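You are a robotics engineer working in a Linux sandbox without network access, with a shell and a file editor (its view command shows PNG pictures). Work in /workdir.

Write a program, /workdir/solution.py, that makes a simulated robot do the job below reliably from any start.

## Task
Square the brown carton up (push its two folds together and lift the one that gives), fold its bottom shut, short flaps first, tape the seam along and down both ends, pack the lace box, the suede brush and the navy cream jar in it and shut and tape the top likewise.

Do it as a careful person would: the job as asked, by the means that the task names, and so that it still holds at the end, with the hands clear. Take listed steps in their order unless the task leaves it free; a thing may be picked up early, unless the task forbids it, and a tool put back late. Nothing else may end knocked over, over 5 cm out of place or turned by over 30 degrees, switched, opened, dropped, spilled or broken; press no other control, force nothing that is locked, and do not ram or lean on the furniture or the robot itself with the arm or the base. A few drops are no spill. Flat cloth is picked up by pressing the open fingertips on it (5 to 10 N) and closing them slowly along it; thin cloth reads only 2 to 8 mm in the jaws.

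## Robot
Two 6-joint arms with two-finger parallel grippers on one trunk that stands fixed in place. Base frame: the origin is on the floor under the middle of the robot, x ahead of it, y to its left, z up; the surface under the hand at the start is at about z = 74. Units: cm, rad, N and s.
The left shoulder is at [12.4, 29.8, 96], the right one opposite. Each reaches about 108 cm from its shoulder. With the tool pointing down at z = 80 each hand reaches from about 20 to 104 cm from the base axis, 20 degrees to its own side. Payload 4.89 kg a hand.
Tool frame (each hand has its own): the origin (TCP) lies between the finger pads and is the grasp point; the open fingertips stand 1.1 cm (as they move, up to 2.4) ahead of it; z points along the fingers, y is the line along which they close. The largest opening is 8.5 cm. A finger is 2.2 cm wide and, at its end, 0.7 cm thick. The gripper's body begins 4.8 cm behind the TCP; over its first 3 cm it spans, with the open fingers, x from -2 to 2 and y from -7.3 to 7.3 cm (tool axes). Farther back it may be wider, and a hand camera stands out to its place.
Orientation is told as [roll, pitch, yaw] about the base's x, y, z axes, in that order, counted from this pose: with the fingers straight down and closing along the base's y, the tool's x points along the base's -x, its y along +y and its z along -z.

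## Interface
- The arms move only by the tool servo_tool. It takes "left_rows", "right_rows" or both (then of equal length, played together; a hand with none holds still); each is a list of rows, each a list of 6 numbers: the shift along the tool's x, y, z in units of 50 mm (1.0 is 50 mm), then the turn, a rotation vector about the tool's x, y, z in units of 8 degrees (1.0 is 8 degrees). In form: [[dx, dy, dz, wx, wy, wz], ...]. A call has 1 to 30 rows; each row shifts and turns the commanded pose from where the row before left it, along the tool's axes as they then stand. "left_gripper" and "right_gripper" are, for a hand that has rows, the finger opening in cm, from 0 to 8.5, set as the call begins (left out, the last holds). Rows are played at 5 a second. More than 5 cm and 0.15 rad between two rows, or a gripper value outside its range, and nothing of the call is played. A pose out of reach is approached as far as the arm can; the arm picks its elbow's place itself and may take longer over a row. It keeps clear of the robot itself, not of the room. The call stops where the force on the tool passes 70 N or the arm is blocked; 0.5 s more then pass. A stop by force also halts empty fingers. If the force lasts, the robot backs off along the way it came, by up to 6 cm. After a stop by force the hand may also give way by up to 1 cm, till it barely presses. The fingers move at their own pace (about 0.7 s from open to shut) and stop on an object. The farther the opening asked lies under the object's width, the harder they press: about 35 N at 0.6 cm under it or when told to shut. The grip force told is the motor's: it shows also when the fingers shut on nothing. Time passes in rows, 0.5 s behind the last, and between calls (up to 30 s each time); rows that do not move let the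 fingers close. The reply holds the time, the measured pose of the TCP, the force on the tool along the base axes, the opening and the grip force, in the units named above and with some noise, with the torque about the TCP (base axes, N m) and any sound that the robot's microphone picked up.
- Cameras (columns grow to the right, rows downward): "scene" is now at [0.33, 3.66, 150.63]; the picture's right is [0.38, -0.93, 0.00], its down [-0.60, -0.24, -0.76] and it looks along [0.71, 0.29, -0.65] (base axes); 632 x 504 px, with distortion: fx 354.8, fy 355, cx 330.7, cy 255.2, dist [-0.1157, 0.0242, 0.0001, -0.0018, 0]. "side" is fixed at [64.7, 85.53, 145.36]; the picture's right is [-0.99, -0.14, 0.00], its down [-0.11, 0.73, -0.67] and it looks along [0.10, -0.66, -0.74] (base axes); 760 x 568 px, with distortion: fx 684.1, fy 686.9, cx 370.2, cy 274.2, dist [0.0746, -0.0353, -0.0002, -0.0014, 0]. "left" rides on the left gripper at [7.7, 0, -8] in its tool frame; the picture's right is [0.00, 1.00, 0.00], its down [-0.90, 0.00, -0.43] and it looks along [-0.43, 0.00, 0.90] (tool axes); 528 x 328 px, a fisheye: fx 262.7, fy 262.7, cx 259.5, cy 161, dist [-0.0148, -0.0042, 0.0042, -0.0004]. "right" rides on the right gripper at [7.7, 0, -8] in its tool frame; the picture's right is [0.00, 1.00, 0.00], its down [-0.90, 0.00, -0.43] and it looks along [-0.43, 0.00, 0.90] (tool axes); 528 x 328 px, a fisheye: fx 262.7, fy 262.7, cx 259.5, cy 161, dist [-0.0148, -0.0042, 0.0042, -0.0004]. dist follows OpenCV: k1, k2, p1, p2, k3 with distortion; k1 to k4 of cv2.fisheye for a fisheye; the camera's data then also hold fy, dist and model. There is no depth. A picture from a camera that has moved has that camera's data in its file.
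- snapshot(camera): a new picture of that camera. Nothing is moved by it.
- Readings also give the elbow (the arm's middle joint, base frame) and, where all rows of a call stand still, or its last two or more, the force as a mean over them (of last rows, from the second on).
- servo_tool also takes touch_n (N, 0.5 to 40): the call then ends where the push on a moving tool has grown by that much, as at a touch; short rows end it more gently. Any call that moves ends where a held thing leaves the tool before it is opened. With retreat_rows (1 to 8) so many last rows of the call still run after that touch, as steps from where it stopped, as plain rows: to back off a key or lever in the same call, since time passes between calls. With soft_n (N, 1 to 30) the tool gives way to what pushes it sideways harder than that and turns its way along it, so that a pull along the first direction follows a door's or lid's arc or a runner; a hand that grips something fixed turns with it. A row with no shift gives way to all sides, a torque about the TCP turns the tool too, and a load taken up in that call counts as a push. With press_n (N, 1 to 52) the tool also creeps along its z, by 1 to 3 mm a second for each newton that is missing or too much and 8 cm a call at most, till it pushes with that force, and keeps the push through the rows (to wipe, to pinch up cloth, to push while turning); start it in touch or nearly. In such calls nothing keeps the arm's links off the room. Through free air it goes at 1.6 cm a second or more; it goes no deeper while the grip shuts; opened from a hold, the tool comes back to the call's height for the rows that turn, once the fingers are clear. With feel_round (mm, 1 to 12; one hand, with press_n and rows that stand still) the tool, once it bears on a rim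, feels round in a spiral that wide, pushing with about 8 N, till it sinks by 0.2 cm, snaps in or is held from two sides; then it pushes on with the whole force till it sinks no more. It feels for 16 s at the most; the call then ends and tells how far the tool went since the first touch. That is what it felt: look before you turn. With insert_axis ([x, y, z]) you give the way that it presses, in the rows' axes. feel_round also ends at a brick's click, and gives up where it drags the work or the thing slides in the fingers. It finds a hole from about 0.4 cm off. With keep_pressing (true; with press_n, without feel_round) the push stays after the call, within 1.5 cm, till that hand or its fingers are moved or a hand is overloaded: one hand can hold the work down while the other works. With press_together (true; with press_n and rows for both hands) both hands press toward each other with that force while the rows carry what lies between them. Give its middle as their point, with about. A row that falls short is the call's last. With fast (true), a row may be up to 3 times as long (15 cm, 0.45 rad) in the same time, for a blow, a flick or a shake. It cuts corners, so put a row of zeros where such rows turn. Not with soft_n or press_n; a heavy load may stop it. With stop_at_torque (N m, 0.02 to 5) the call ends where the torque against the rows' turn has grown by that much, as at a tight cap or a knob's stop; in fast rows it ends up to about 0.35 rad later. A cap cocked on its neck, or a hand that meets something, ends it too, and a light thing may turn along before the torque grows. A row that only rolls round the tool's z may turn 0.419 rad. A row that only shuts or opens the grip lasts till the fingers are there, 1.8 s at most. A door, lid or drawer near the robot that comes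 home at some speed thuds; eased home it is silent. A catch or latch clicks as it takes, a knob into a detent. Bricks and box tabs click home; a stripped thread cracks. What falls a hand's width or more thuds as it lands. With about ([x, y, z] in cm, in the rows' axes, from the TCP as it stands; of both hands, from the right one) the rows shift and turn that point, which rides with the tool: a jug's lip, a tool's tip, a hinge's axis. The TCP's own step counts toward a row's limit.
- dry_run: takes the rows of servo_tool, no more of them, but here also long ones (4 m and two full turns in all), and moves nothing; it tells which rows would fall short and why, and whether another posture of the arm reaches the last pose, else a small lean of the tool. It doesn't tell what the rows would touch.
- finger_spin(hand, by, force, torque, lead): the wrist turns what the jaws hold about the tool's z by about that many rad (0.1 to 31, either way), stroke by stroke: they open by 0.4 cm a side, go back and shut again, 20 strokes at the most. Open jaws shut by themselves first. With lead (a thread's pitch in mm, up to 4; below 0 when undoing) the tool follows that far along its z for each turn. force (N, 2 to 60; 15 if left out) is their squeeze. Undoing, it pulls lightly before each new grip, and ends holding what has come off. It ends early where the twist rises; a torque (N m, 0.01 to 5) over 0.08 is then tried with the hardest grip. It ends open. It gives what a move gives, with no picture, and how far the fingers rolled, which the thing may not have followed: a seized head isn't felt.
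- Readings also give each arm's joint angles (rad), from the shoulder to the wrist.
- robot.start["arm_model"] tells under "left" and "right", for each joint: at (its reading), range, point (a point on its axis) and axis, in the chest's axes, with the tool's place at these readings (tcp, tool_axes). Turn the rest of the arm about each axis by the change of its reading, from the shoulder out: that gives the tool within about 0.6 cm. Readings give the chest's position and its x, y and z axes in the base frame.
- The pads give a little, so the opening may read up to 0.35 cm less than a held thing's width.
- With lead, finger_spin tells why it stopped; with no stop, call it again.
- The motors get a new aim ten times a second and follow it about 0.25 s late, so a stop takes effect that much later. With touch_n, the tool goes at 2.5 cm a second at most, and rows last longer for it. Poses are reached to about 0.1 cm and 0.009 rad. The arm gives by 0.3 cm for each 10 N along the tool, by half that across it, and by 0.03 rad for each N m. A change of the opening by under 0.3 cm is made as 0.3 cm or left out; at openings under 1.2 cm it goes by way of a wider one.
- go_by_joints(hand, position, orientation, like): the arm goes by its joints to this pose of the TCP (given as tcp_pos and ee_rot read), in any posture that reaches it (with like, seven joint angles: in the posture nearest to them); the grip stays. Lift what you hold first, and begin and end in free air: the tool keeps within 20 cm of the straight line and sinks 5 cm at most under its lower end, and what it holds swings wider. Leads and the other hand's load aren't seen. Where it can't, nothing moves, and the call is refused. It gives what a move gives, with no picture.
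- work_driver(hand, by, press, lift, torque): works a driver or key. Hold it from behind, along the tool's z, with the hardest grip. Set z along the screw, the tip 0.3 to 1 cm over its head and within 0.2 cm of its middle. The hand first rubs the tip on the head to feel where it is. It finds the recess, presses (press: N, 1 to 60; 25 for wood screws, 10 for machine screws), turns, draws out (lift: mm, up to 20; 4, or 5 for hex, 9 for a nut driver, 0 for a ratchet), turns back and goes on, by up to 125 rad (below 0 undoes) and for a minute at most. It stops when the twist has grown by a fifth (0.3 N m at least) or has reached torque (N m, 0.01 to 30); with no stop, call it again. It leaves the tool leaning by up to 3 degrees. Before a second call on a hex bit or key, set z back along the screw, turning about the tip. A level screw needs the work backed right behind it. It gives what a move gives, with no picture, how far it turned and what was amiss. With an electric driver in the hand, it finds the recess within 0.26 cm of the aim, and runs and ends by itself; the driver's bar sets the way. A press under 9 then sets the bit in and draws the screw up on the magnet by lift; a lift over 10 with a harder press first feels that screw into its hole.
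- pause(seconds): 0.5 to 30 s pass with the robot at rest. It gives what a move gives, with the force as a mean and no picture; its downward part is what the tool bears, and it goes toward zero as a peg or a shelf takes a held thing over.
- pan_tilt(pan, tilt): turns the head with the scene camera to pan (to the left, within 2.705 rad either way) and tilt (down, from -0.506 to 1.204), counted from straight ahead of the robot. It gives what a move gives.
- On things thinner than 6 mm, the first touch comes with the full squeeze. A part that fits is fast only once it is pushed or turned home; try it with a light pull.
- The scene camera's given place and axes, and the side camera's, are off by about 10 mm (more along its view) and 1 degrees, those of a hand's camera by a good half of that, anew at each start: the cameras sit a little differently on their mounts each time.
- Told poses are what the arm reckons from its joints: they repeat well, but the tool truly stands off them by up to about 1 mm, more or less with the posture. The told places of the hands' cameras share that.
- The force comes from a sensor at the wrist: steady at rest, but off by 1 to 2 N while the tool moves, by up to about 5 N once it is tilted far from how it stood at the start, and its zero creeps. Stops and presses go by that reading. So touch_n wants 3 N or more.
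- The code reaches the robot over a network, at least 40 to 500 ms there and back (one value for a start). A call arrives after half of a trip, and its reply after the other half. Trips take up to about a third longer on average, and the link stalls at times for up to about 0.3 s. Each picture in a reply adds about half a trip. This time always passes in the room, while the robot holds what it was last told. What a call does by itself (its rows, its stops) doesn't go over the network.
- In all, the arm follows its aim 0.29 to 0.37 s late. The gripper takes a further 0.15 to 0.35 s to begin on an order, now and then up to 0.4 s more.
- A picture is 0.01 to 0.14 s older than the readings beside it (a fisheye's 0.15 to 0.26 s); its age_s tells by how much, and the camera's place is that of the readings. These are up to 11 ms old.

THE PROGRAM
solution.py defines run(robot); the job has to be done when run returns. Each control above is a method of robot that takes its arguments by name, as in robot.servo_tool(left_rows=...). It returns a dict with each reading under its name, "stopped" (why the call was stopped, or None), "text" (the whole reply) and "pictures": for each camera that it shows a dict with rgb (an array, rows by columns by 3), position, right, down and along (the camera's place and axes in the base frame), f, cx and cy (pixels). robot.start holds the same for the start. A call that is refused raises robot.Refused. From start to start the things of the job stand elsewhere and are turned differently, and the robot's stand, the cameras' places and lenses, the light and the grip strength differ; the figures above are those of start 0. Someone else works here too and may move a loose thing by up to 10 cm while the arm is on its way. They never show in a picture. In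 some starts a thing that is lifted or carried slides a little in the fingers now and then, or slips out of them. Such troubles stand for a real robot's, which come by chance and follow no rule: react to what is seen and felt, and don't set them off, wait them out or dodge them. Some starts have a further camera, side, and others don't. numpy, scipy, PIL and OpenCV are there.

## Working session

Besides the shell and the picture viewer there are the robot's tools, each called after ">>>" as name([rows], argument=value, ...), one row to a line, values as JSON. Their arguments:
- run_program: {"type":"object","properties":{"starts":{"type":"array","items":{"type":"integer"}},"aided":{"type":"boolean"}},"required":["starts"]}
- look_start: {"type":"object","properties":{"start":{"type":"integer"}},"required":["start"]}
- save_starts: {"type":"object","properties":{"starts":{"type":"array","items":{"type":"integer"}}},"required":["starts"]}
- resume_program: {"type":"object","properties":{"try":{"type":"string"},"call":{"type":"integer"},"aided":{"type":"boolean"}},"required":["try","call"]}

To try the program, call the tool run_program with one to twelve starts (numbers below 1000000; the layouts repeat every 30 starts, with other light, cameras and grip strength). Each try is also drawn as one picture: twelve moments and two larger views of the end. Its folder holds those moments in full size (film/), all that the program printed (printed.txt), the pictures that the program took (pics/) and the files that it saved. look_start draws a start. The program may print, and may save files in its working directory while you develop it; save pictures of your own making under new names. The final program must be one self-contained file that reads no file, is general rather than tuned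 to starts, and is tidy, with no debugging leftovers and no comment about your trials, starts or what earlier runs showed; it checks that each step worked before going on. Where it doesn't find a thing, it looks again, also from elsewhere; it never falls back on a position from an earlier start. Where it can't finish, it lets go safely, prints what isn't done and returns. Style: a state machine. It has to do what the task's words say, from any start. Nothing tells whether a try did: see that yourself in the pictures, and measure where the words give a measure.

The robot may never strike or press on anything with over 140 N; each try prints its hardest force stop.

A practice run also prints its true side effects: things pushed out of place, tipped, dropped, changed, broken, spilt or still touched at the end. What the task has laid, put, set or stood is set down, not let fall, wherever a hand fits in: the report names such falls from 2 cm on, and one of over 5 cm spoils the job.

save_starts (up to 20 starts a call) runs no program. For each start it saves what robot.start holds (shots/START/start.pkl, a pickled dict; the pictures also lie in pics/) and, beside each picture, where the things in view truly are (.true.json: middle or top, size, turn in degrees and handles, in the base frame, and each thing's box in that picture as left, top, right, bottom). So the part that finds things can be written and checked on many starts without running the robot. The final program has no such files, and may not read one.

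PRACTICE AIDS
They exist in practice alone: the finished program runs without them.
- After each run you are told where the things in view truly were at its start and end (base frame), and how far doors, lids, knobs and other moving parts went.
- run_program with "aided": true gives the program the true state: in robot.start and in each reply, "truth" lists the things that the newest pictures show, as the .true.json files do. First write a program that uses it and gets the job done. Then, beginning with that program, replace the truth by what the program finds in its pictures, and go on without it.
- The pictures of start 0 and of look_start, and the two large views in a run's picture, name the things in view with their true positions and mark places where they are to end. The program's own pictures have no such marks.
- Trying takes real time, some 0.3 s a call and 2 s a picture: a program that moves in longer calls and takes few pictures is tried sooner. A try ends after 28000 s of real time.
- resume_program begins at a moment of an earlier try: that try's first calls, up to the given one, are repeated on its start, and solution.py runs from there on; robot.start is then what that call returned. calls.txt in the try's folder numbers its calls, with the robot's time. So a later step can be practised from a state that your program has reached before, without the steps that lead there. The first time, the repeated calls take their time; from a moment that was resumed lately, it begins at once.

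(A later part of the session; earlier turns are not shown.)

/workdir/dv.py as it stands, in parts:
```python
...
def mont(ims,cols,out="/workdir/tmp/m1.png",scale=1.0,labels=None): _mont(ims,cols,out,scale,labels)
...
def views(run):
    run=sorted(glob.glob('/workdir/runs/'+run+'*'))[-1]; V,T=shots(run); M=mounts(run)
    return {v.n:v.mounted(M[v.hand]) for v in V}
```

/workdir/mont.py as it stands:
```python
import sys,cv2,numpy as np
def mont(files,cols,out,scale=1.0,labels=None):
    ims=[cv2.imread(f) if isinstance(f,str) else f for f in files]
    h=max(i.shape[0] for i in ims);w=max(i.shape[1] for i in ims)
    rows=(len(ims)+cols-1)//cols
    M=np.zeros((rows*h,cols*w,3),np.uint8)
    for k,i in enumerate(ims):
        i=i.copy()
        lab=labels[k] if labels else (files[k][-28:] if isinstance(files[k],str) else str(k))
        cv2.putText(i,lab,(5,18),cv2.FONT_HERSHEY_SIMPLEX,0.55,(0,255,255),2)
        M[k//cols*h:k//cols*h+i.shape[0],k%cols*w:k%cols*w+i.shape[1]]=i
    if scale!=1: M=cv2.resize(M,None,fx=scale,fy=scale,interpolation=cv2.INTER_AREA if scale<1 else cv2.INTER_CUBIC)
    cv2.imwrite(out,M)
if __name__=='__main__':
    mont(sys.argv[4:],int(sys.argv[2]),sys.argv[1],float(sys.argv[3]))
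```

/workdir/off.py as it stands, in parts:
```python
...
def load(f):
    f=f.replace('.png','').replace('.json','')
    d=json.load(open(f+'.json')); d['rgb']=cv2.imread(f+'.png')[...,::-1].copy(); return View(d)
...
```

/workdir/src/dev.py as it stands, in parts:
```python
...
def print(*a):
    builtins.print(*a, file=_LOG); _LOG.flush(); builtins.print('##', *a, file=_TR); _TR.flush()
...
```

View /workdir/runs/048_start14/film.png

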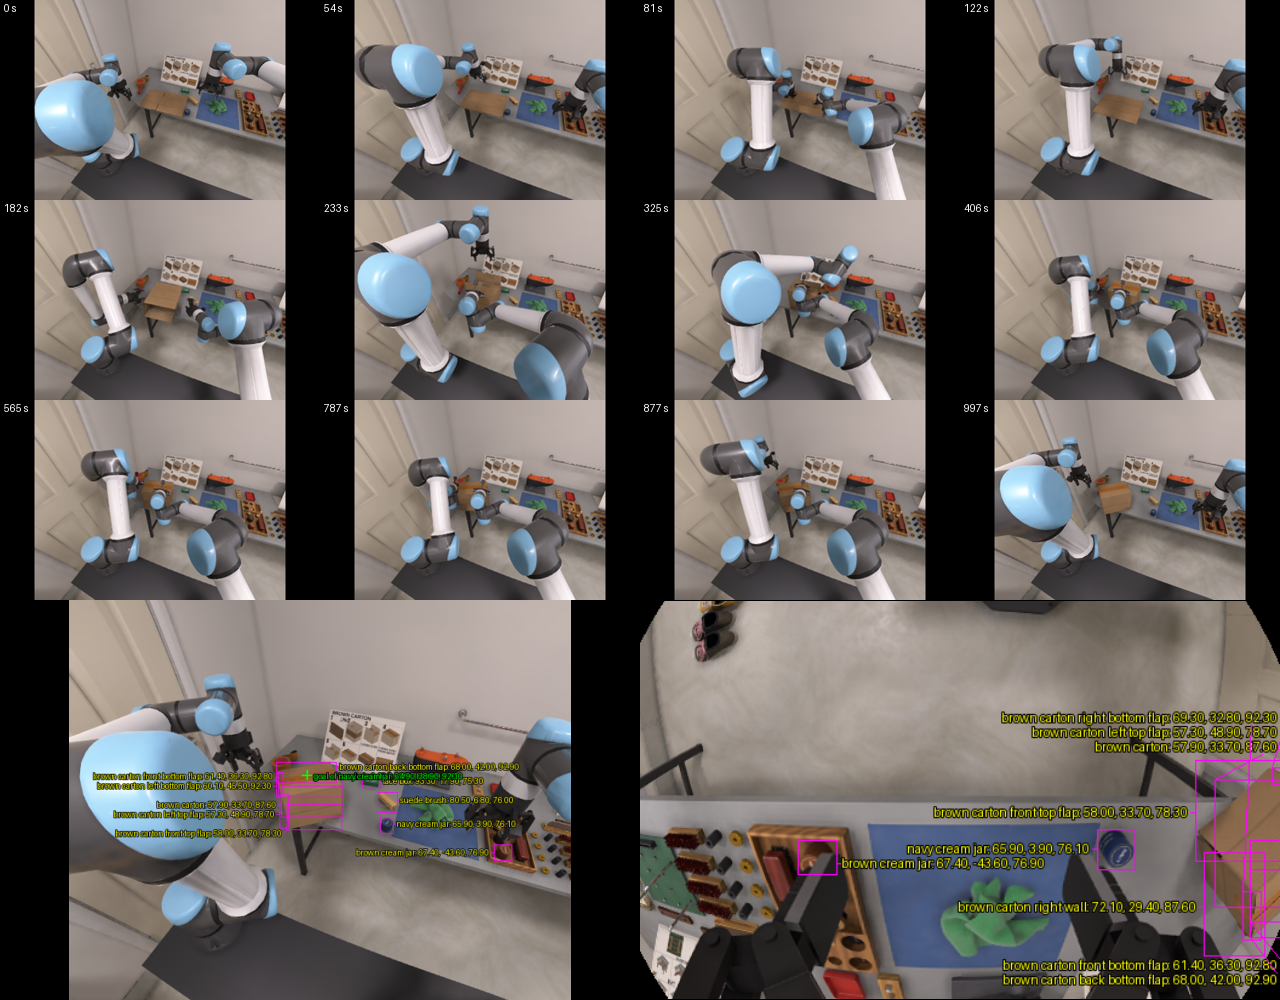

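```bash
cd /workdir && cat tr.sh; sh tr.sh 83 170 048_start14 | cut -c1-210
```

```text
# sh tr.sh from to [run-prefix]
d=$(ls -d /workdir/runs/${3}* | tail -1); awk -v a=$1 -v b=$2 '/^[0-9]/{n=$1} n>=a&&n<=b' $d/trace.txt | sed -E 's/the force on the tool changed.*/touch/; s/stopped in row/r/' | sed -E "s/bbf.* rw[0-9]+//; s/bbf.* rbf-?[0-9]+//; s/look:[0-9]+>picture:[0-9]+>picture:[0-9]+//; s/picture:[0-9]+>picture:[0-9]+//; s/>travel:[0-9]+/>T/" | cut -c1-${4:-230}
83 t218 short_flaps:1252 11 L(68.4,48.8,101.9) F(0.5,-0.8,-0.4) o0.0 R(67.7,15.1,101.9) F(1.3,-1.1,0.2) o0.0 
## [83 t218 cpu12] long_flaps bottom open (69.4,31.9,-0.1) 
84 t221 long_flaps:1261>park:891>T 14 R(45.9,-21.9,106.1) F(-0.3,-0.7,0.2) o8.5 
85 t225 sight_carton:836>look:827>T 14 L(64.7,30.3,119.3) F(0.8,-0.2,0.4) o8.5 
86  PIC left  box(93.3,17.9,75.3)-83/0 inside(69.2,32.6,92.1)-91/ brush(80.5,6.8,76.0)52/0 jar(65.9,3.9,76.1)-19/0
87 t233 long_flaps:1273>T 30 R(53.3,31.3,101.2) F(1.3,-4.2,3.2) o0.0 
88 t236 long_flaps:1274>T 13 L(82.0,42.0,104.3) F(0.2,-0.9,0.6) o0.0 R(53.3,31.2,101.3) F(1.4,-4.1,3.1) o0.0 
89 t239 long_flaps:1275 8 L(80.9,34.3,101.0) F(0.1,4.8,12.2) o0.0 R(55.3,33.2,99.4) F(0.7,-4.8,3.1) o0.0 
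90 t245 long_flaps:1277 27 L(72.3,34.5,98.5) F(4.6,-2.5,3.8) o0.0 R(63.7,32.9,97.7) F(-5.0,-2.8,5.9) o0.0 
91 t247 long_flaps:1280 5 L(71.2,34.6,96.0) F(3.9,-1.3,4.7) o0.0 R(64.8,32.7,95.5) F(-1.6,-3.8,7.7) o0.0 
92 t250 long_flaps:1281 10 L(71.3,38.5,95.7) F(-0.9,-2.1,3.4) o0.0 R(69.6,33.0,95.6) F(0.9,-4.5,5.8) o0.0 
93 t251 long_flaps:1283>press:269 4 R(69.6,32.9,95.2) F(1.5,-3.4,5.6) o0.0 L(71.3,38.5,95.7) F(-1.4,-2.3,3.5) o0.0 
94 t253 long_flaps:1283>press:269 4 R(69.6,33.0,95.0) F(1.4,-4.0,7.9) o0.0 
95 t255 long_flaps:1283>press:269 4 R(69.5,32.9,94.9) F(1.4,-3.9,10.0) o0.0 
96 t256 long_flaps:1283>press:269 4 R(69.5,32.9,94.8) F(-0.2,-5.2,13.3) o0.0 
97 t258 long_flaps:1286 5 L(69.3,50.6,103.7) F(0.0,-0.9,-0.1) o0.0 R(69.6,32.9,94.8) F(-0.4,-5.4,13.0) o0.0 
98 t260 long_flaps:1287>grip:252 1 L(69.3,50.6,103.6) F(-0.3,-0.4,0.0) o8.5 R(69.6,32.9,94.8) F(0.1,-5.2,12.8) o0.0 
## [98 t260 cpu13] take_gun bottom shut (69.4,32.3,-2.9) 
99 t265 sight_carton:836>look:827>T 21 L(74.1,33.7,111.0) F(0.6,0.1,-0.2) o8.5 R(69.6,32.9,94.8) F(0.4,-4.8,12.8) o0.0 
100  PIC left  box(93.3,17.9,75.3)-83/0 inside(70.7,31.6,92.1)-87/ brush(80.5,6.8,76.0)52/0 jar(65.9,3.9,76.1)-19/0 gun(84.9,66.4,76.9)17/0
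101 t269 seen_closely:874>look:827>T 12 L(81.4,70.5,101.8) F(1.2,-0.6,-0.9) o8.5 R(69.6,33.0,94.8) F(0.4,-5.8,12.9) o0.0 
102  PIC left -0  box(93.3,17.9,75.3)-83/0 inside(70.7,31.7,92.1)-87/ brush(80.5,6.8,76.0)52/0 jar(65.9,3.9,76.1)-19/0 gun(84.9,66.4,76.9)17/0
103 t274 take_gun:1341>grasp_gun:1311>T 17 L(75.1,62.3,84.9) F(0.1,-1.0,0.7) o6.0 R(69.6,33.0,94.8) F(0.8,-4.8,13.2) o0.0 
104 grasp_gun:1312> PIC left -0  box(93.3,17.9,75.3)-83/0 inside(70.7,31.7,92.1)-87/ brush(80.5,6.8,76.0)52/0 jar(65.9,3.9,76.1)-19/0 gun(84.9,66.4,76.9)17/0
105 t279 take_gun:1341>grasp_gun:1315 17 L(77.1,62.4,77.0) F(-0.2,-1.1,0.6) o6.0 R(69.6,33.0,94.8) F(0.3,-5.1,13.2) o0.0 
106 t280 take_gun:1341>grasp_gun:1317>grip:252 1 L(77.1,62.4,77.0) F(-0.9,-1.4,4.4) o2.2 R(69.6,33.0,94.8) F(1.1,-4.0,12.5) o0.0 
107 t282 take_gun:1341>grasp_gun:1323 3 L(77.1,62.3,77.4) F(0.5,-0.7,-4.0) o2.2 R(69.6,33.0,94.8) F(0.1,-5.0,13.2) o0.0 
108 grasp_gun:1324> PIC left -0  box(93.3,17.9,75.3)-83/0 inside(70.7,31.7,92.1)-87/ brush(80.5,6.8,76.0)52/0 jar(65.9,3.9,76.1)-19/0 gun(84.9,66.5,77.2)16/1
109 t284 take_gun:1341>grasp_gun:1325 5 L(77.1,62.3,83.9) F(-0.4,-1.1,-4.2) o2.2 R(69.6,33.0,94.8) F(0.6,-5.1,12.8) o0.0 
## [109 t284 cpu14] tape bottom shut (70.7,32.2,2.4) -0 
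110 t292 tape:1358>T 30 L(77.0,67.1,113.2) F(0.3,-1.4,-3.6) o2.2 R(69.5,33.0,94.9) F(0.7,-4.4,12.2) o0.0 
111 t295 tape:1358>T 13 L(76.5,61.1,116.6) F(-0.6,-1.7,-3.5) o2.2 R(69.5,33.0,94.9) F(0.8,-4.3,12.3) o0.0 
112 watch_gun:1329> PIC left -0  box(93.3,17.9,75.3)-83/0 inside(70.6,31.7,92.1)-87/ brush(80.5,6.8,76.0)52/0 jar(65.9,3.9,76.1)-19/0 gun(76.9,53.0,112.9)-88/90
113 t297 tape:1361 5 L(76.4,61.1,115.6) F(-1.1,-0.6,-3.9) o2.2 R(69.5,33.0,94.9) F(0.7,-4.4,12.1) o0.0 
114 t301 tape:1361 12 L(77.4,39.1,122.0) F(-0.8,-0.7,-3.6) o2.2 R(69.5,33.0,94.9) F(0.8,-3.6,12.4) o0.0 
115 t304 tape:1361 11 L(78.4,19.3,123.0) F(-0.5,-1.0,-4.3) o2.2 R(69.5,33.0,94.9) F(1.1,-3.9,12.1) o0.0 
116 t308 tape:1363 16 L(71.8,5.8,107.9) F(-0.6,-1.3,-3.2) o2.2 R(69.5,33.0,94.9) F(0.8,-4.2,11.9) o0.0 
117 watch_gun:1329> PIC left -0  box(93.3,17.9,75.3)-83/0 inside(70.6,31.7,92.1)-87/ brush(80.5,6.8,76.0)52/0 jar(65.9,3.9,76.1)-19/0 gun(71.7,7.1,99.1)95/89
118 t310 tape:1379>roll:1373 5 L(71.7,7.2,107.6) F(-0.5,-1.5,-3.1) o2.2 R(69.5,33.0,94.9) F(0.9,-4.2,12.3) o0.0 
119 t312 tape:1379>roll:1375>press:269 4 L(71.6,7.9,107.6) F(0.3,-3.7,-4.0) o2.2 R(69.5,33.0,94.9) F(0.9,-3.7,12.1) o0.0 
120 t313 tape:1379>roll:1375>press:269 4 L(71.6,8.5,107.8) F(1.0,-5.5,-3.4) o2.2 R(69.5,33.0,94.9) F(0.9,-3.8,12.1) o0.0 
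121 t315 tape:1379>roll:1375>press:269 4 L(71.6,8.8,107.8) F(0.2,-6.0,-3.9) o2.3 R(69.5,33.0,94.9) F(1.1,-3.2,12.2) o0.0 
122 t316 tape:1379>roll:1375>press:269 4 L(71.5,9.1,107.7) F(1.6,-6.8,-3.4) o2.3 R(69.5,33.0,94.8) F(0.7,-2.7,12.1) o0.0 
123 t318 tape:1379>roll:1375>press:269 4 L(71.5,9.2,107.7) F(0.8,-7.1,-3.4) o2.4 R(69.5,33.0,94.8) F(0.6,-2.6,11.8) o0.0 
124 t320 tape:1379>roll:1373 6 L(71.5,9.3,110.2) F(0.5,-6.5,-2.8) o2.4 R(69.5,33.0,94.8) F(0.9,-2.2,12.2) o0.0  heard: rip
125 t322 tape:1379>roll:1375>press:269 4 L(71.5,9.5,110.2) F(1.6,-7.0,-2.7) o2.4 R(69.5,33.0,94.8) F(0.9,-2.1,12.0) o0.0  heard: rip
126 t324 tape:1379>roll:1373 6 L(71.5,9.5,113.0) F(0.2,-6.3,-3.6) o2.4 R(69.5,33.0,94.8) F(0.9,-2.0,12.0) o0.0  heard: rip
127 t326 tape:1379>roll:1375>press:269 4 L(71.5,9.8,113.0) F(0.1,-7.1,-3.7) o2.5 R(69.5,33.0,94.8) F(0.9,-2.0,12.0) o0.0 
128 t329 tape:1380 12 L(71.1,17.7,117.8) F(-0.3,-1.4,-2.8) o2.2 R(69.5,33.0,94.8) F(0.8,-3.8,12.3) o0.0  heard: rip
129 t330 tape:1381>roll:1373 5 L(71.0,19.9,117.5) F(0.1,-1.9,-0.9) o2.2 R(69.5,33.0,94.8) F(0.7,-2.6,11.9) o0.0 
130 t332 tape:1381>roll:1375>press:269 4 L(70.9,19.9,117.2) F(0.2,-1.6,3.4) o2.2 R(69.5,33.0,94.8) F(1.0,-2.6,11.8) o0.0 
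131 t335 tape:1381>roll:1373 8 L(70.8,24.8,117.2) F(-0.7,-2.3,2.7) o2.2 R(69.5,33.0,94.8) F(0.8,-2.8,11.7) o0.0  heard: rip
132 t337 tape:1386 9 R(63.5,31.2,94.9) F(2.1,-4.3,4.9) o0.0 
133 t339 tape:1388>press:269 4 R(63.5,31.2,94.9) F(3.1,-4.1,9.2) o0.0 
134 t340 tape:1388>press:269 4 R(63.5,31.2,94.9) F(2.9,-3.7,10.7) o0.0 
135 t342 tape:1389>roll:1373 4 L(70.7,24.2,117.2) F(-1.6,-1.4,6.6) o2.2 R(63.5,31.2,94.8) F(2.6,-4.4,10.7) o0.0 
136 t344 tape:1389>roll:1375>press:269 4 L(70.8,24.2,117.2) F(-0.9,-1.4,-2.0) o2.2 R(63.5,31.2,94.8) F(2.4,-4.5,11.1) o0.0 
137 t345 tape:1389>roll:1375>press:269 4 L(70.8,24.2,117.3) F(-0.8,-1.1,6.3) o2.2 R(63.5,31.2,94.8) F(3.0,-4.1,10.8) o0.0 
138 t347 tape:1389>roll:1375>press:269 4 L(70.7,24.2,117.3) F(-0.3,-1.3,2.9) o2.2 R(63.5,31.2,94.8) F(2.3,-4.3,10.8) o0.0 
139 t350 tape:1389>roll:1373 12 L(70.3,34.8,116.2) F(0.1,-1.6,0.6) o2.2 R(63.5,31.2,94.8) F(1.6,-4.4,10.7) o0.0  heard: rip, rip
140 t352 tape:1389>roll:1375>press:269 4 L(70.2,34.9,116.2) F(-0.2,-0.5,6.6) o2.2 R(63.5,31.2,94.8) F(2.1,-4.5,10.8) o0.0 
141 t354 tape:1389>roll:1375>press:269 4 L(70.3,34.9,116.2) F(-0.4,-1.8,0.1) o2.2 R(63.5,31.2,94.8) F(1.9,-4.8,11.1) o0.0 
142 t355 tape:1389>roll:1375>press:269 4 L(70.2,34.9,116.2) F(-0.4,-0.8,5.7) o2.2 R(63.5,31.2,94.8) F(2.3,-4.6,10.5) o0.0 
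143 t357 tape:1389>roll:1375>press:269 4 L(70.2,34.9,116.2) F(0.6,-1.5,3.1) o2.2 R(63.5,31.2,94.8) F(1.9,-4.6,10.6) o0.0 
144 t360 tape:1389>roll:1373 11 L(69.9,43.5,114.7) F(-1.2,-1.2,2.0) o2.2 R(63.5,31.2,94.8) F(1.6,-4.6,10.5) o0.0  heard: rip
145 t363 tape:1389>roll:1373 11 L(69.5,51.9,112.7) F(-1.2,-0.3,0.6) o2.2 R(63.5,31.2,94.8) F(1.7,-4.5,10.7) o0.0  heard: rip
146 t365 tape:1389>roll:1375>press:269 4 L(69.4,51.9,112.5) F(-0.7,0.2,3.2) o2.2 R(63.5,31.2,94.8) F(1.9,-4.3,10.8) o0.0  heard: rip
147 t368 tape:1389>roll:1373 11 L(69.1,60.2,109.7) F(-0.2,-1.5,2.0) o2.2 R(63.5,31.2,94.8) F(1.8,-4.6,10.5) o0.0  heard: rip
148 t370 tape:1390 5 L(69.0,63.0,108.7) F(-0.6,-1.8,-3.7) o2.2 R(63.5,31.2,94.8) F(1.7,-4.4,10.8) o0.0 
149 t371 tape:1391>roll:1373 4 L(69.0,63.0,107.9) F(-0.2,-1.2,-3.6) o2.2 R(63.5,31.2,94.8) F(1.6,-4.9,11.0) o0.0 
150 t373 tape:1391>roll:1375>press:269 4 L(69.0,62.3,107.9) F(-0.6,0.9,-2.5) o2.2 R(63.5,31.2,94.8) F(1.4,-4.7,11.0) o0.0 
151 t374 tape:1391>roll:1375>press:269 4 L(69.0,61.8,107.9) F(-0.5,3.4,-3.4) o2.3 R(63.5,31.2,94.8) F(2.1,-6.1,10.6) o0.0  heard: rip
152 t376 tape:1391>roll:1375>press:269 4 L(69.0,61.5,107.9) F(-0.7,3.8,-3.6) o2.3 R(63.5,31.2,94.8) F(1.6,-6.8,10.9) o0.0 
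153 t378 tape:1391>roll:1375>press:269 4 L(69.0,61.2,107.9) F(-1.3,4.5,-3.7) o2.4 R(63.5,31.1,94.8) F(1.9,-7.1,10.8) o0.0  heard: rip
154 t379 tape:1391>roll:1375>press:269 4 L(69.0,61.0,107.8) F(-1.3,4.7,-3.3) o2.4 R(63.5,31.1,94.8) F(2.2,-7.0,11.0) o0.0 
155 t381 tape:1391>roll:1375>press:269 4 L(69.0,60.8,107.9) F(-1.3,4.6,-2.6) o2.4 R(63.5,31.1,94.8) F(2.0,-7.1,11.0) o0.0 
156 t383 tape:1391>roll:1375>press:269 4 L(69.0,60.7,107.9) F(-0.8,4.1,-3.1) o2.5 R(63.5,31.1,94.8) F(2.1,-7.3,11.2) o0.0 
157 t384 tape:1391>roll:1375>press:269 4 L(69.1,60.4,107.9) F(-0.3,4.2,-3.0) o2.6 R(63.5,31.1,94.8) F(2.2,-7.4,11.2) o0.0 
158 t386 tape:1391>roll:1375>press:269 4 L(69.1,60.1,107.9) F(-0.6,3.3,-3.4) o2.7 R(63.5,31.1,94.8) F(1.9,-7.5,11.0) o0.0 
159 t388 tape:1391>roll:1375>press:269 4 L(69.1,59.8,107.9) F(-0.4,4.0,-3.5) o2.8 R(63.5,31.1,94.8) F(1.7,-7.3,11.1) o0.0 
160 t389 tape:1391>roll:1375>press:269 4 L(69.1,59.6,107.9) F(-0.1,4.9,-2.7) o2.8 R(63.5,31.1,94.8) F(2.0,-7.9,11.2) o0.0  heard: snap
## tape: the left hand does not find the surface that it should press on
161 t390 recover:1516>draw_back:1505 2 L(69.1,59.5,110.9) F(-1.3,2.4,-4.0) o2.8 R(63.5,31.1,94.8) F(2.3,-7.8,10.8) o0.0  heard: rip
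162 t392 recover:1516>draw_back:1505 2 L(69.1,59.5,113.9) F(-1.0,-1.2,-4.2) o2.4 R(63.5,31.1,94.8) F(2.4,-7.2,10.9) o0.0 
163 t399 recover:1519>put_back:1121>T 30 L(76.2,62.8,93.0) F(-0.7,-0.6,-3.1) o2.2 R(63.5,31.1,94.8) F(2.1,-7.4,11.1) o0.0  heard: snap
164 t401 recover:1519>put_back:1121>T 6 L(77.0,62.3,84.0) F(-0.3,-0.8,-2.7) o2.2 R(63.5,31.1,94.8) F(1.8,-7.1,10.8) o0.0 
165 watch_gun:1329> PIC left -0  box(93.3,17.9,75.3)-83/0 inside(70.4,31.6,92.1)-88/ brush(80.5,6.8,76.0)52/0 jar(65.9,3.9,76.1)-19/0 gun(85.0,66.5,84.0)17/1
166 t403 put_back:1124>put:1110>T 2 L(77.0,62.3,82.3) F(-0.3,-1.4,-2.6) o2.2 R(63.5,31.1,94.8) F(1.7,-7.3,10.7) o0.0 
167 t406 recover:1519>put_back:1124>put:1111 14 L(77.0,62.3,77.0) F(0.0,-0.9,-1.8) o2.2 R(63.5,31.1,94.9) F(2.2,-4.7,5.2) o0.0 STOP r 13 (left hand): touch
168 t408 put_back:1124>put:1115>grip:252 1 L(77.0,62.3,76.9) F(-0.5,-1.1,0.8) o6.0 R(63.5,31.1,94.9) F(2.2,-4.8,5.1) o0.0 
169 t409 recover:1519>put_back:1124>put:1116 3 L(76.9,62.3,82.3) F(-0.2,-1.0,1.1) o6.0 R(63.5,31.1,94.9) F(2.1,-4.8,4.9) o0.0 
## [169 t409 cpu15] take_gun bottom shut (70.7,32.2,2.4) -0 
170 t413 sight_carton:836>look:827>T 15 L(65.9,33.7,111.1) F(-0.3,-0.5,0.6) o8.5 R(63.5,31.1,94.9) F(1.4,-5.4,4.5) o0.0 
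```

```bash
cd /workdir && head -5 runs/048_start14/calls.txt | cut -c1-300; ls runs/048_start14 | head -20; for d in runs/*/; do if grep -q 'roll:' $d/trace.txt 2>/dev/null; then echo $d $(grep 'roll:' $d/trace.txt | grep -o 'L([^)]*) F([^)]*) o[0-9.]*' | sed 's/.* o//' | sort -n | uniq -c | awk '{printf "%s:%s ",$2,$1}'); fi; done
```

```text
1 1.4 s servo_tool
2 3.4 s servo_tool
3 3.6 s snapshot
4 9.7 s servo_tool
5 9.9 s snapshot
calls.txt
film
film.png
job_0.pkl
job_109.pkl
job_169.pkl
job_18.pkl
job_180.pkl
job_206.pkl
job_217.pkl
job_242.pkl
job_253.pkl
job_277.pkl
job_288.pkl
job_317.pkl
job_328.pkl
job_336.pkl
job_34.pkl
job_347.pkl
job_36.pkl
runs/028_start3/ 2.2:24
runs/029_start0/ 2.2:79
runs/029_start2/ 2.2:31 2.3:2
runs/032_start2/ 2.2:23 2.3:3
runs/039_start7/ 2.2:25 2.3:1
runs/048_start11/ 2.2:68
runs/048_start14/ 2.2:58 2.3:4 2.4:7 2.5:2 2.6:1 2.7:1 2.8:2
runs/048_start16/ 2.2:44 2.3:13
runs/048_start29/ 2.2:60
```

```bash
cd /workdir && cat dv.py; sh tr.sh 0 500 048_start29 | grep -B8 -A22 'slipped' | cut -c1-220
```

```text
# offline vision helpers
import glob,pickle,sys,time
for f in ('a_geometry','b_robot','c_vision','d_things'): exec(open(f'/workdir/src/{f}.py').read())
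np.set_printoptions(precision=2,suppress=True,linewidth=170)
from mont import mont as _mont
def mont(ims,cols,out="/workdir/tmp/m1.png",scale=1.0,labels=None): _mont(ims,cols,out,scale,labels)
def raw(run):
    f=open(run+'/shots.pkl','rb'); out=[]
    while True:
        try: x=pickle.load(f)
        except EOFError: return out
        out+=x if isinstance(x,list) else [x]
def shots(run):
    V=[];T={}
    for s in raw(run):
        if s['hand'] not in SIDE: continue
        p=dict(s['pic']); p['rgb']=cv2.imdecode(p['rgb'],1)
        v=View(p,s['hand'],(np.array(s['p']),Rotation.from_euler('xyz',s['rot']).as_matrix()@DOWN),s['o']); v.rgb=p['rgb']; v.n=s['n']; v.state=s.get('state'); v.who=s.get('who')
        v.truth={t['name']:t for t in s['truth'] or []}; T.update(v.truth); V.append(v)
    return V,T
def flat_truth(T):
    t=T['brown carton inside']; a=t['yaw']+90
    return np.r_[(np.array(t['top'])+rot(EZ,a)@vec(4.45,-8.5,0))[:2],a]
def draw(v,shape,fit,img=None,col=(0,255,0)):
    img=np.ascontiguousarray(v.rgb[...,::-1]) if img is None else img
    for o in shape:
        (p,),_=silhouette(o,np.array([fit[:3]]),v); _,seen,found=edges(v,o,np.array(fit[:3]),0.5)
        for q,s,f in zip(v.project(p),seen,found): cv2.circle(img,(int(q[0]),int(q[1])),2,col if f else (0,0,255) if s else (255,0,0),-1)
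    return img
def like(v,t): return cv2.cvtColor((v.likeness(t)*255*(0.5+0.5*v.seen)).astype(np.uint8),cv2.COLOR_GRAY2BGR)
def mounts(run):
    if not glob.glob(run+'/job_*.pkl'): run='/workdir/runs/040_start7'
    f=sorted(glob.glob(run+'/job_*.pkl'),key=lambda f:int(f.split('_')[-1][:-4]))[-1]
    return pickle.load(open(f,'rb'))[1]['mounts']
def views(run):
    run=sorted(glob.glob('/workdir/runs/'+run+'*'))[-1]; V,T=shots(run); M=mounts(run)
    return {v.n:v.mounted(M[v.hand]) for v in V}
358 t900 tape:1391>roll:1373 6 L(73.5,56.0,94.9) F(-0.9,5.0,-2.5) o2.2 R(66.6,25.5,86.4) F(0.8,0.7,10.9) o0.0  heard: rip, snap, rip
359 t902 tape:1391>roll:1375>press:269 4 L(73.5,55.9,94.9) F(-0.8,6.4,-2.3) o2.2 R(66.6,25.5,86.4) F(0.6,0.2,10.8) o0.0 
360 t904 tape:1396 7 L(73.6,57.0,102.6) F(-0.1,-0.2,-3.2) o2.2 R(66.6,25.5,86.4) F(1.0,0.9,10.7) o0.0 
## [360 t904 cpu38] return_gun top shut (73.7,26.4,0.6) 
361 t913 return_gun:1402>put_back:1121>T 30 L(83.9,56.7,86.2) F(-0.3,0.6,-3.5) o2.2 R(66.6,25.5,86.4) F(0.1,1.0,11.3) o0.0  heard: snap
362 t914 return_gun:1402>put_back:1121>T 2 L(83.9,56.7,83.9) F(0.4,0.1,-3.1) o2.2 R(66.6,25.5,86.4) F(1.0,0.6,10.6) o0.0 
363 watch_gun:1329> PIC left  box(76.2,30.8,76.0)1/0 inside(73.8,26.3,74.8)-89/ brush(76.1,25.0,76.3)-180/0 jar(68.9,28.5,76.7)124/6 gun(92.1,59.6,84.1)8/2
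364 t916 put_back:1124>put:1110>T 2 L(84.0,56.7,82.4) F(0.5,0.8,1.1) o0.0 STOP r 2 (left hand): the held thing left the tool; the comman stopped in row 2 (left hand): the held thing left the tool; the commanded pose is n
## return_gun: the tape gun has slipped out of the fingers
## [364 t916 cpu40] return_gun top shut (73.7,26.4,0.6) 
365 t918 seen_closely:874>look:827>T 7 L(87.0,56.1,101.9) F(0.3,0.5,0.3) o8.5 R(66.6,25.5,86.5) F(1.4,2.1,3.2) o0.0 
366  PIC left  box(76.2,30.8,76.0)1/0 inside(73.8,26.3,74.8)-89/ brush(76.1,25.0,76.3)-180/0 jar(68.9,28.5,76.7)124/6
367 t921 return_gun:1405>grasp_gun:1311>T 6 L(83.8,52.8,84.9) F(0.7,0.4,0.7) o6.0 R(66.6,25.5,86.5) F(1.6,2.7,3.7) o0.0 
368 grasp_gun:1312> PIC left  box(76.2,30.8,76.0)1/0 inside(73.8,26.3,74.8)-89/ brush(76.1,25.0,76.3)-180/0 jar(68.9,28.5,76.7)124/6 gun(93.6,56.7,76.9)15/0
369 t925 return_gun:1405>grasp_gun:1315 17 L(86.0,52.7,77.0) F(0.1,0.5,0.9) o6.0 R(66.6,25.5,86.5) F(1.1,2.4,3.5) o0.0 
370 t927 return_gun:1405>grasp_gun:1317>grip:252 1 L(85.9,52.6,77.0) F(0.0,0.6,0.6) o2.2 R(66.6,25.5,86.5) F(0.7,1.9,3.5) o0.0 
371 t928 return_gun:1405>grasp_gun:1323 3 L(86.0,52.6,77.4) F(0.4,0.7,-3.4) o2.2 R(66.6,25.5,86.5) F(1.0,2.2,3.8) o0.0 
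372 grasp_gun:1324> PIC left  box(76.2,30.8,76.0)1/0 inside(73.8,26.3,74.8)-89/ brush(76.1,25.0,76.4)-180/0 jar(68.9,28.5,76.7)124/6 gun(93.9,55.7,77.2)9/1
373 t930 return_gun:1405>grasp_gun:1325 5 L(85.9,52.7,84.0) F(0.3,0.8,-3.5) o2.2 R(66.6,25.5,86.5) F(1.2,2.2,3.8) o0.0 
## [373 t930 cpu41] return_gun top shut (73.7,26.4,0.6) 
374 t931 return_gun:1402>put_back:1121>T 3 L(84.0,56.7,83.9) F(0.1,0.5,-3.9) o2.2 R(66.6,25.5,86.5) F(1.4,1.9,3.4) o0.0 
375 watch_gun:1329> PIC left  box(76.2,30.8,76.0)1/0 inside(73.8,26.3,74.8)-89/ brush(76.1,25.0,76.4)-180/0 jar(68.9,28.5,76.7)124/6 gun(92.0,59.6,83.7)8/0
376 t933 put_back:1124>put:1110>T 2 L(83.9,56.7,82.4) F(-0.3,0.3,-3.3) o2.2 R(66.6,25.5,86.5) F(1.3,1.2,3.7) o0.0 
377 t936 return_gun:1402>put_back:1124>put:1111 14 L(84.0,56.7,77.0) F(1.2,-0.4,-0.5) o2.2 R(66.6,25.5,86.5) F(2.1,2.2,2.8) o0.0 STOP r 13 (left hand): touch
378 t937 put_back:1124>put:1115>grip:252 1 L(84.0,56.7,77.0) F(0.2,-0.1,0.4) o6.1 
379 t939 return_gun:1402>put_back:1124>put:1116 3 L(84.0,56.7,82.4) F(1.0,0.6,0.3) o6.1 
380 t941 seen_closely:874>look:827>T 7 L(83.2,59.0,101.9) F(0.3,-0.1,0.2) o8.5 
381  PIC left  box(76.2,30.8,76.0)1/0 inside(73.8,26.3,74.8)-89/ brush(76.1,25.0,76.4)-180/0 jar(68.9,28.5,76.7)124/6
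## [381 t941 cpu41] inspect top shut (73.7,26.4,0.6) 
382 t944 inspect:1412>release_flaps:1294 9 R(58.5,17.5,94.3) F(1.5,2.7,1.0) o0.0 
383 t947 sight_carton:836>look:827>T 11 L(68.8,28.2,102.9) F(-0.1,-0.1,-0.2) o8.5 
```

```bash
cd /workdir && python3 -c "
from dv import *
V=views('048_start14'); print(list(V))
mont([np.ascontiguousarray(V[n].rgb[...,::-1]) for n in (117,171,173,208)],2)
"; ls runs/048_start14/film
```

```text
[3, 5, 8, 11, 13, 15, 18, 20, 36, 38, 40, 49, 51, 67, 69, 79, 86, 100, 102, 104, 108, 112, 117, 165, 171, 173, 175, 179, 183, 188, 202, 208, 210, 212, 216, 220, 225, 238, 244, 246, 248, 252, 255, 260, 273, 279, 281, 283, 287, 291, 296, 312, 319, 321, 323, 327, 330, 332, 338, 340, 342, 346, 349, 354, 367, 371, 377, 379, 381, 385, 388, 393, 406, 412, 414, 416, 420, 424]
00_0s.png
01_54s.png
02_81s.png
03_122s.png
04_182s.png
05_233s.png
06_325s.png
07_406s.png
08_565s.png
09_787s.png
10_877s.png
11_997s.png
```

View /workdir/tmp/m1.png

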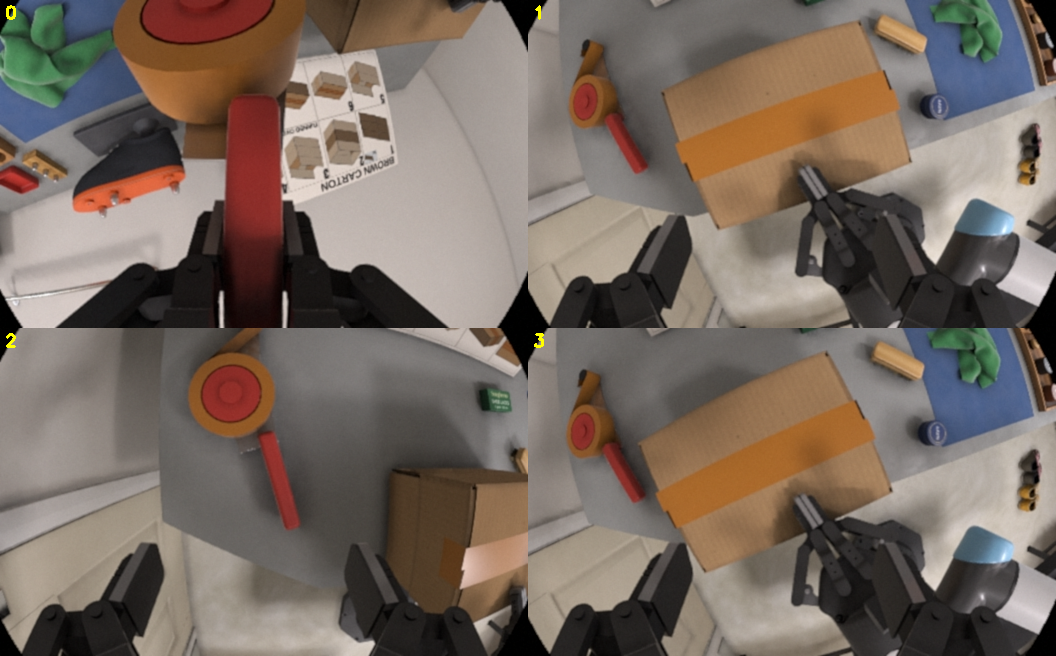

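```bash
cd /workdir && python3 - <<'E'
import glob,pickle
from collections import Counter
for d in sorted(glob.glob('runs/0[2-4]*/')):
    out=[]
    for f in sorted(glob.glob(d+'job_*.pkl'),key=lambda f:int(f.split('_')[-1][:-4])):
        try: st,dd,aim,held,last=pickle.load(open(f,'rb'))
        except Exception as e: continue
        if st in('tape','long_flaps'): out.append('%s L%.1f/%.1f R%.1f'%(st[:4],last['left_grasp_force'],last['left_opening'],last['right_grasp_force']))
    if out: print(d,out[:3])
E
grep -n 'class\|^def ' src/a_geometry.py src/c_vision.py
```

```text
runs/025_start3/ ['long L32.0/0.0 R33.2', 'long L31.3/0.0 R29.6', 'long L31.8/0.0 R32.5']
runs/028_start3/ ['long L31.4/0.0 R33.1', 'tape L0.1/8.5 R30.5']
runs/029_start0/ ['long L28.4/0.0 R28.0', 'tape L0.0/8.5 R25.6', 'long L0.1/8.5 R20.8']
runs/029_start2/ ['long L19.3/0.0 R17.9', 'tape L0.1/8.5 R15.1']
runs/032_start2/ ['long L20.3/0.0 R17.5', 'tape L0.1/8.5 R15.4']
runs/039_start7/ ['long L20.7/0.0 R18.8', 'tape L24.0/2.2 R15.4']
runs/048_start11/ ['long L23.9/0.0 R24.2', 'tape L30.5/2.2 R20.4', 'long L25.3/0.0 R25.1']
runs/048_start14/ ['long L16.1/0.0 R14.8', 'tape L20.2/2.2 R10.4', 'tape L19.6/2.2 R16.5']
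runs/048_start16/ ['long L18.9/0.0 R20.9', 'tape L25.6/2.2 R15.8', 'long L21.2/0.0 R14.1']
runs/048_start29/ ['long L25.3/0.0 R24.7', 'tape L30.8/2.2 R20.7', 'long L24.6/0.0 R18.7']
src/a_geometry.py:22:class Trouble(Exception):
src/a_geometry.py:32:def vec(*values):
src/a_geometry.py:36:def unit(v):
src/a_geometry.py:40:def rot(axis, angle):
src/a_geometry.py:44:def cos(angle):
src/a_geometry.py:48:def sin(angle):
src/a_geometry.py:52:def wrap(angle, period=360):
src/a_geometry.py:56:def shifted(pose, *shift):
src/a_geometry.py:60:def backed(pose, distance):
src/a_geometry.py:64:class Block(namedtuple('Block', 'x y yaw length width height')):
src/a_geometry.py:87:def region(x0, x1, y0, y1, height=1.0):
src/a_geometry.py:100:def ahead(opening):
src/a_geometry.py:105:def joints(hand, poses, spare=0.3):
src/a_geometry.py:126:def reachable(hand, poses, spare=0.3):
src/a_geometry.py:130:def links(hand, q):
src/a_geometry.py:148:def hand_balls(opening):
src/a_geometry.py:158:def arm_balls(hand, q, tool_balls):
src/c_vision.py:12:def round_kernel(size):
src/c_vision.py:16:class View:
src/c_vision.py:101:def oblong(tint, length, width, low, high, centre=(0, 0)):
src/c_vision.py:111:def disc(tint, radius, low, high, centre=(0, 0)):
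src/c_vision.py:116:def silhouette(outline, places, view):
src/c_vision.py:129:def search(views, shape, area, yaws, step, taken):
src/c_vision.py:154:def edges(view, outline, place, window):
src/c_vision.py:167:def refine(views, shape, place, windows=(0.9, 0.6, 0.5), mount=None):
src/c_vision.py:199:def locate(views, shape, area, yaws, step=0.7, taken=()):
src/c_vision.py:206:def slide(before, now, tint, points):
src/c_vision.py:225:def table_edge(views):
src/c_vision.py:240:def mat_edge(views, edge):
```

```bash
cd /workdir && grep -h 'long_flaps:1275' runs/048_*/trace.txt | cut -c1-160; grep -h 'long_flaps:1277' runs/048_*/trace.txt | cut -c1-160;  grep -h '\] \(take_gun\|tape\|long_flaps\)' runs/048_start{11,16,29}/log.txt | cut -c1-150
```

```text
106 t268 long_flaps:1275 8 L(80.7,35.1,100.9) F(-0.4,7.7,14.4) o0.0 R(55.1,33.2,99.5) F(1.9,-1.8,-1.0) o0.0 
290 t736 long_flaps:1275 8 L(80.8,34.9,92.5) F(1.4,7.2,11.5) o0.0 R(55.4,32.3,91.1) F(1.8,-1.5,-1.3) o0.0 
89 t239 long_flaps:1275 8 L(80.9,34.3,101.0) F(0.1,4.8,12.2) o0.0 R(55.3,33.2,99.4) F(0.7,-4.8,3.1) o0.0 
91 t244 long_flaps:1275 8 L(86.0,29.7,101.0) F(0.9,8.5,14.3) o0.0 R(60.2,28.7,99.5) F(-0.4,-0.1,1.1) o0.0 
260 t706 long_flaps:1275 8 L(85.8,30.4,92.5) F(0.5,9.1,11.4) o0.0 R(60.2,28.0,91.1) F(-0.9,0.3,0.8) o0.0 
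124 t317 long_flaps:1275 8 L(86.0,30.3,101.0) F(-0.3,5.3,15.7) o0.0 R(60.3,28.8,99.4) F(1.1,2.2,0.8) o0.0 
295 t770 long_flaps:1275 8 L(86.0,30.1,92.6) F(0.0,3.2,11.6) o0.0 R(60.4,27.8,91.1) F(1.1,2.3,1.2) o0.0 
107 t274 long_flaps:1277 27 L(72.1,35.0,98.5) F(4.5,2.2,5.4) o0.0 R(63.6,33.1,97.7) F(-4.8,-2.1,2.5) o0.0 
291 t742 long_flaps:1277 27 L(72.2,34.6,90.3) F(6.0,2.6,5.5) o0.0 R(63.9,32.4,89.3) F(-3.9,-1.5,2.5) o0.0 
90 t245 long_flaps:1277 27 L(72.3,34.5,98.5) F(4.6,-2.5,3.8) o0.0 R(63.7,32.9,97.7) F(-5.0,-2.8,5.9) o0.0 
92 t251 long_flaps:1277 27 L(77.4,29.9,98.6) F(6.9,2.7,5.8) o0.0 R(68.8,28.3,97.7) F(-6.3,1.0,4.5) o0.0 
261 t712 long_flaps:1277 27 L(77.2,30.2,90.3) F(5.9,4.7,4.5) o0.0 R(68.8,28.1,89.3) F(-6.1,1.3,4.1) o0.0 
125 t323 long_flaps:1277 27 L(77.3,30.3,98.5) F(4.2,-1.4,3.8) o0.0 R(68.8,28.6,97.7) F(-5.0,3.3,4.9) o0.0 
296 t776 long_flaps:1277 27 L(77.4,29.9,90.3) F(4.7,-0.7,3.6) o0.0 R(69.0,27.8,89.3) F(-4.3,3.3,4.9) o0.0 
[99 t246 cpu15] long_flaps bottom open (69.2,32.1,0.4) -0 bbf0 btf-0 bw92 fbf0 ftf1 lbf84 ltf0 lw88 rbf89 rtf-0 rw88
[116 t290 cpu16] take_gun bottom shut (69.1,32.7,-0.9) -0 bbf90 btf1 bw88 fbf88 ftf0 lbf90 ltf0 lw92 rbf90 rtf-0 rw88
[127 t315 cpu16] tape bottom shut (70.4,32.5,2.4) -0 bbf90 btf1 bw88 fbf88 ftf0 lbf90 ltf0 lw92 rbf90 rtf-0 rw92
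[283 t714 cpu28] long_flaps top open (69.3,32.1,0.6) -0 bbf90 btf0 bw88 fbf90 ftf1 lbf90 ltf86 lw92 rbf90 rtf86 rw92
[301 t760 cpu28] take_gun top shut (69.4,32.2,0.7) -0 bbf90 btf81 bw89 fbf90 ftf90 lbf90 ltf90 lw91 rbf90 rtf90 rw91
[312 t783 cpu29] tape top shut (68.8,31.6,0.9) -0 bbf90 btf81 bw89 fbf90 ftf90 lbf90 ltf90 lw91 rbf90 rtf90 rw91
[84 t222 cpu12] long_flaps bottom open (74.4,27.7,-0.4) -0 bbf-2 btf0 bw92 fbf-2 ftf1 lbf96 ltf0 lw88 rbf97 rtf-0 rw88
[101 t269 cpu13] take_gun bottom shut (74.4,27.7,-2.7) -0 bbf90 btf2 bw88 fbf86 ftf-1 lbf90 ltf0 lw92 rbf90 rtf-0 rw92
[113 t299 cpu14] tape bottom shut (75.1,27.0,0.4) -0 bbf90 btf2 bw88 fbf86 ftf-0 lbf90 ltf0 lw92 rbf90 rtf-0 rw92
[253 t684 cpu24] long_flaps top open (74.3,27.8,0.3) -0 bbf90 btf0 bw88 fbf90 ftf1 lbf90 ltf87 lw92 rbf90 rtf84 rw92
[271 t730 cpu24] take_gun top shut (74.3,27.8,0.3) -0 bbf90 btf81 bw90 fbf90 ftf90 lbf90 ltf90 lw90 rbf90 rtf90 rw90
[282 t754 cpu25] tape top shut (73.4,27.0,-0.2) -0 bbf90 btf81 bw90 fbf90 ftf90 lbf90 ltf90 lw90 rbf90 rtf90 rw90
[117 t295 cpu17] long_flaps bottom open (74.5,27.7,0.2) bbf-1 btf0 bw92 fbf-2 ftf1 lbf93 ltf0 lw88 rbf94 rtf-0 rw88
[133 t337 cpu18] take_gun bottom shut (74.4,28.1,-2.1) bbf90 btf3 bw89 fbf87 ftf-1 lbf90 ltf0 lw91 rbf90 rtf-0 rw91
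[145 t366 cpu19] tape bottom shut (75.7,27.3,3.2) bbf90 btf3 bw89 fbf87 ftf-1 lbf90 ltf0 lw91 rbf90 rtf-0 rw91
[288 t748 cpu34] long_flaps top open (74.5,27.6,0.2) bbf90 btf1 bw89 fbf90 ftf1 lbf90 ltf87 lw91 rbf90 rtf85 rw91
[306 t793 cpu35] take_gun top shut (74.5,27.6,0.2) bbf90 btf81 bw90 fbf90 ftf90 lbf90 ltf90 lw90 rbf90 rtf90 rw90
[317 t816 cpu36] tape top shut (73.7,26.4,0.6) bbf90 btf81 bw90 fbf90 ftf90 lbf90 ltf90 lw90 rbf90 rtf90 rw90
```

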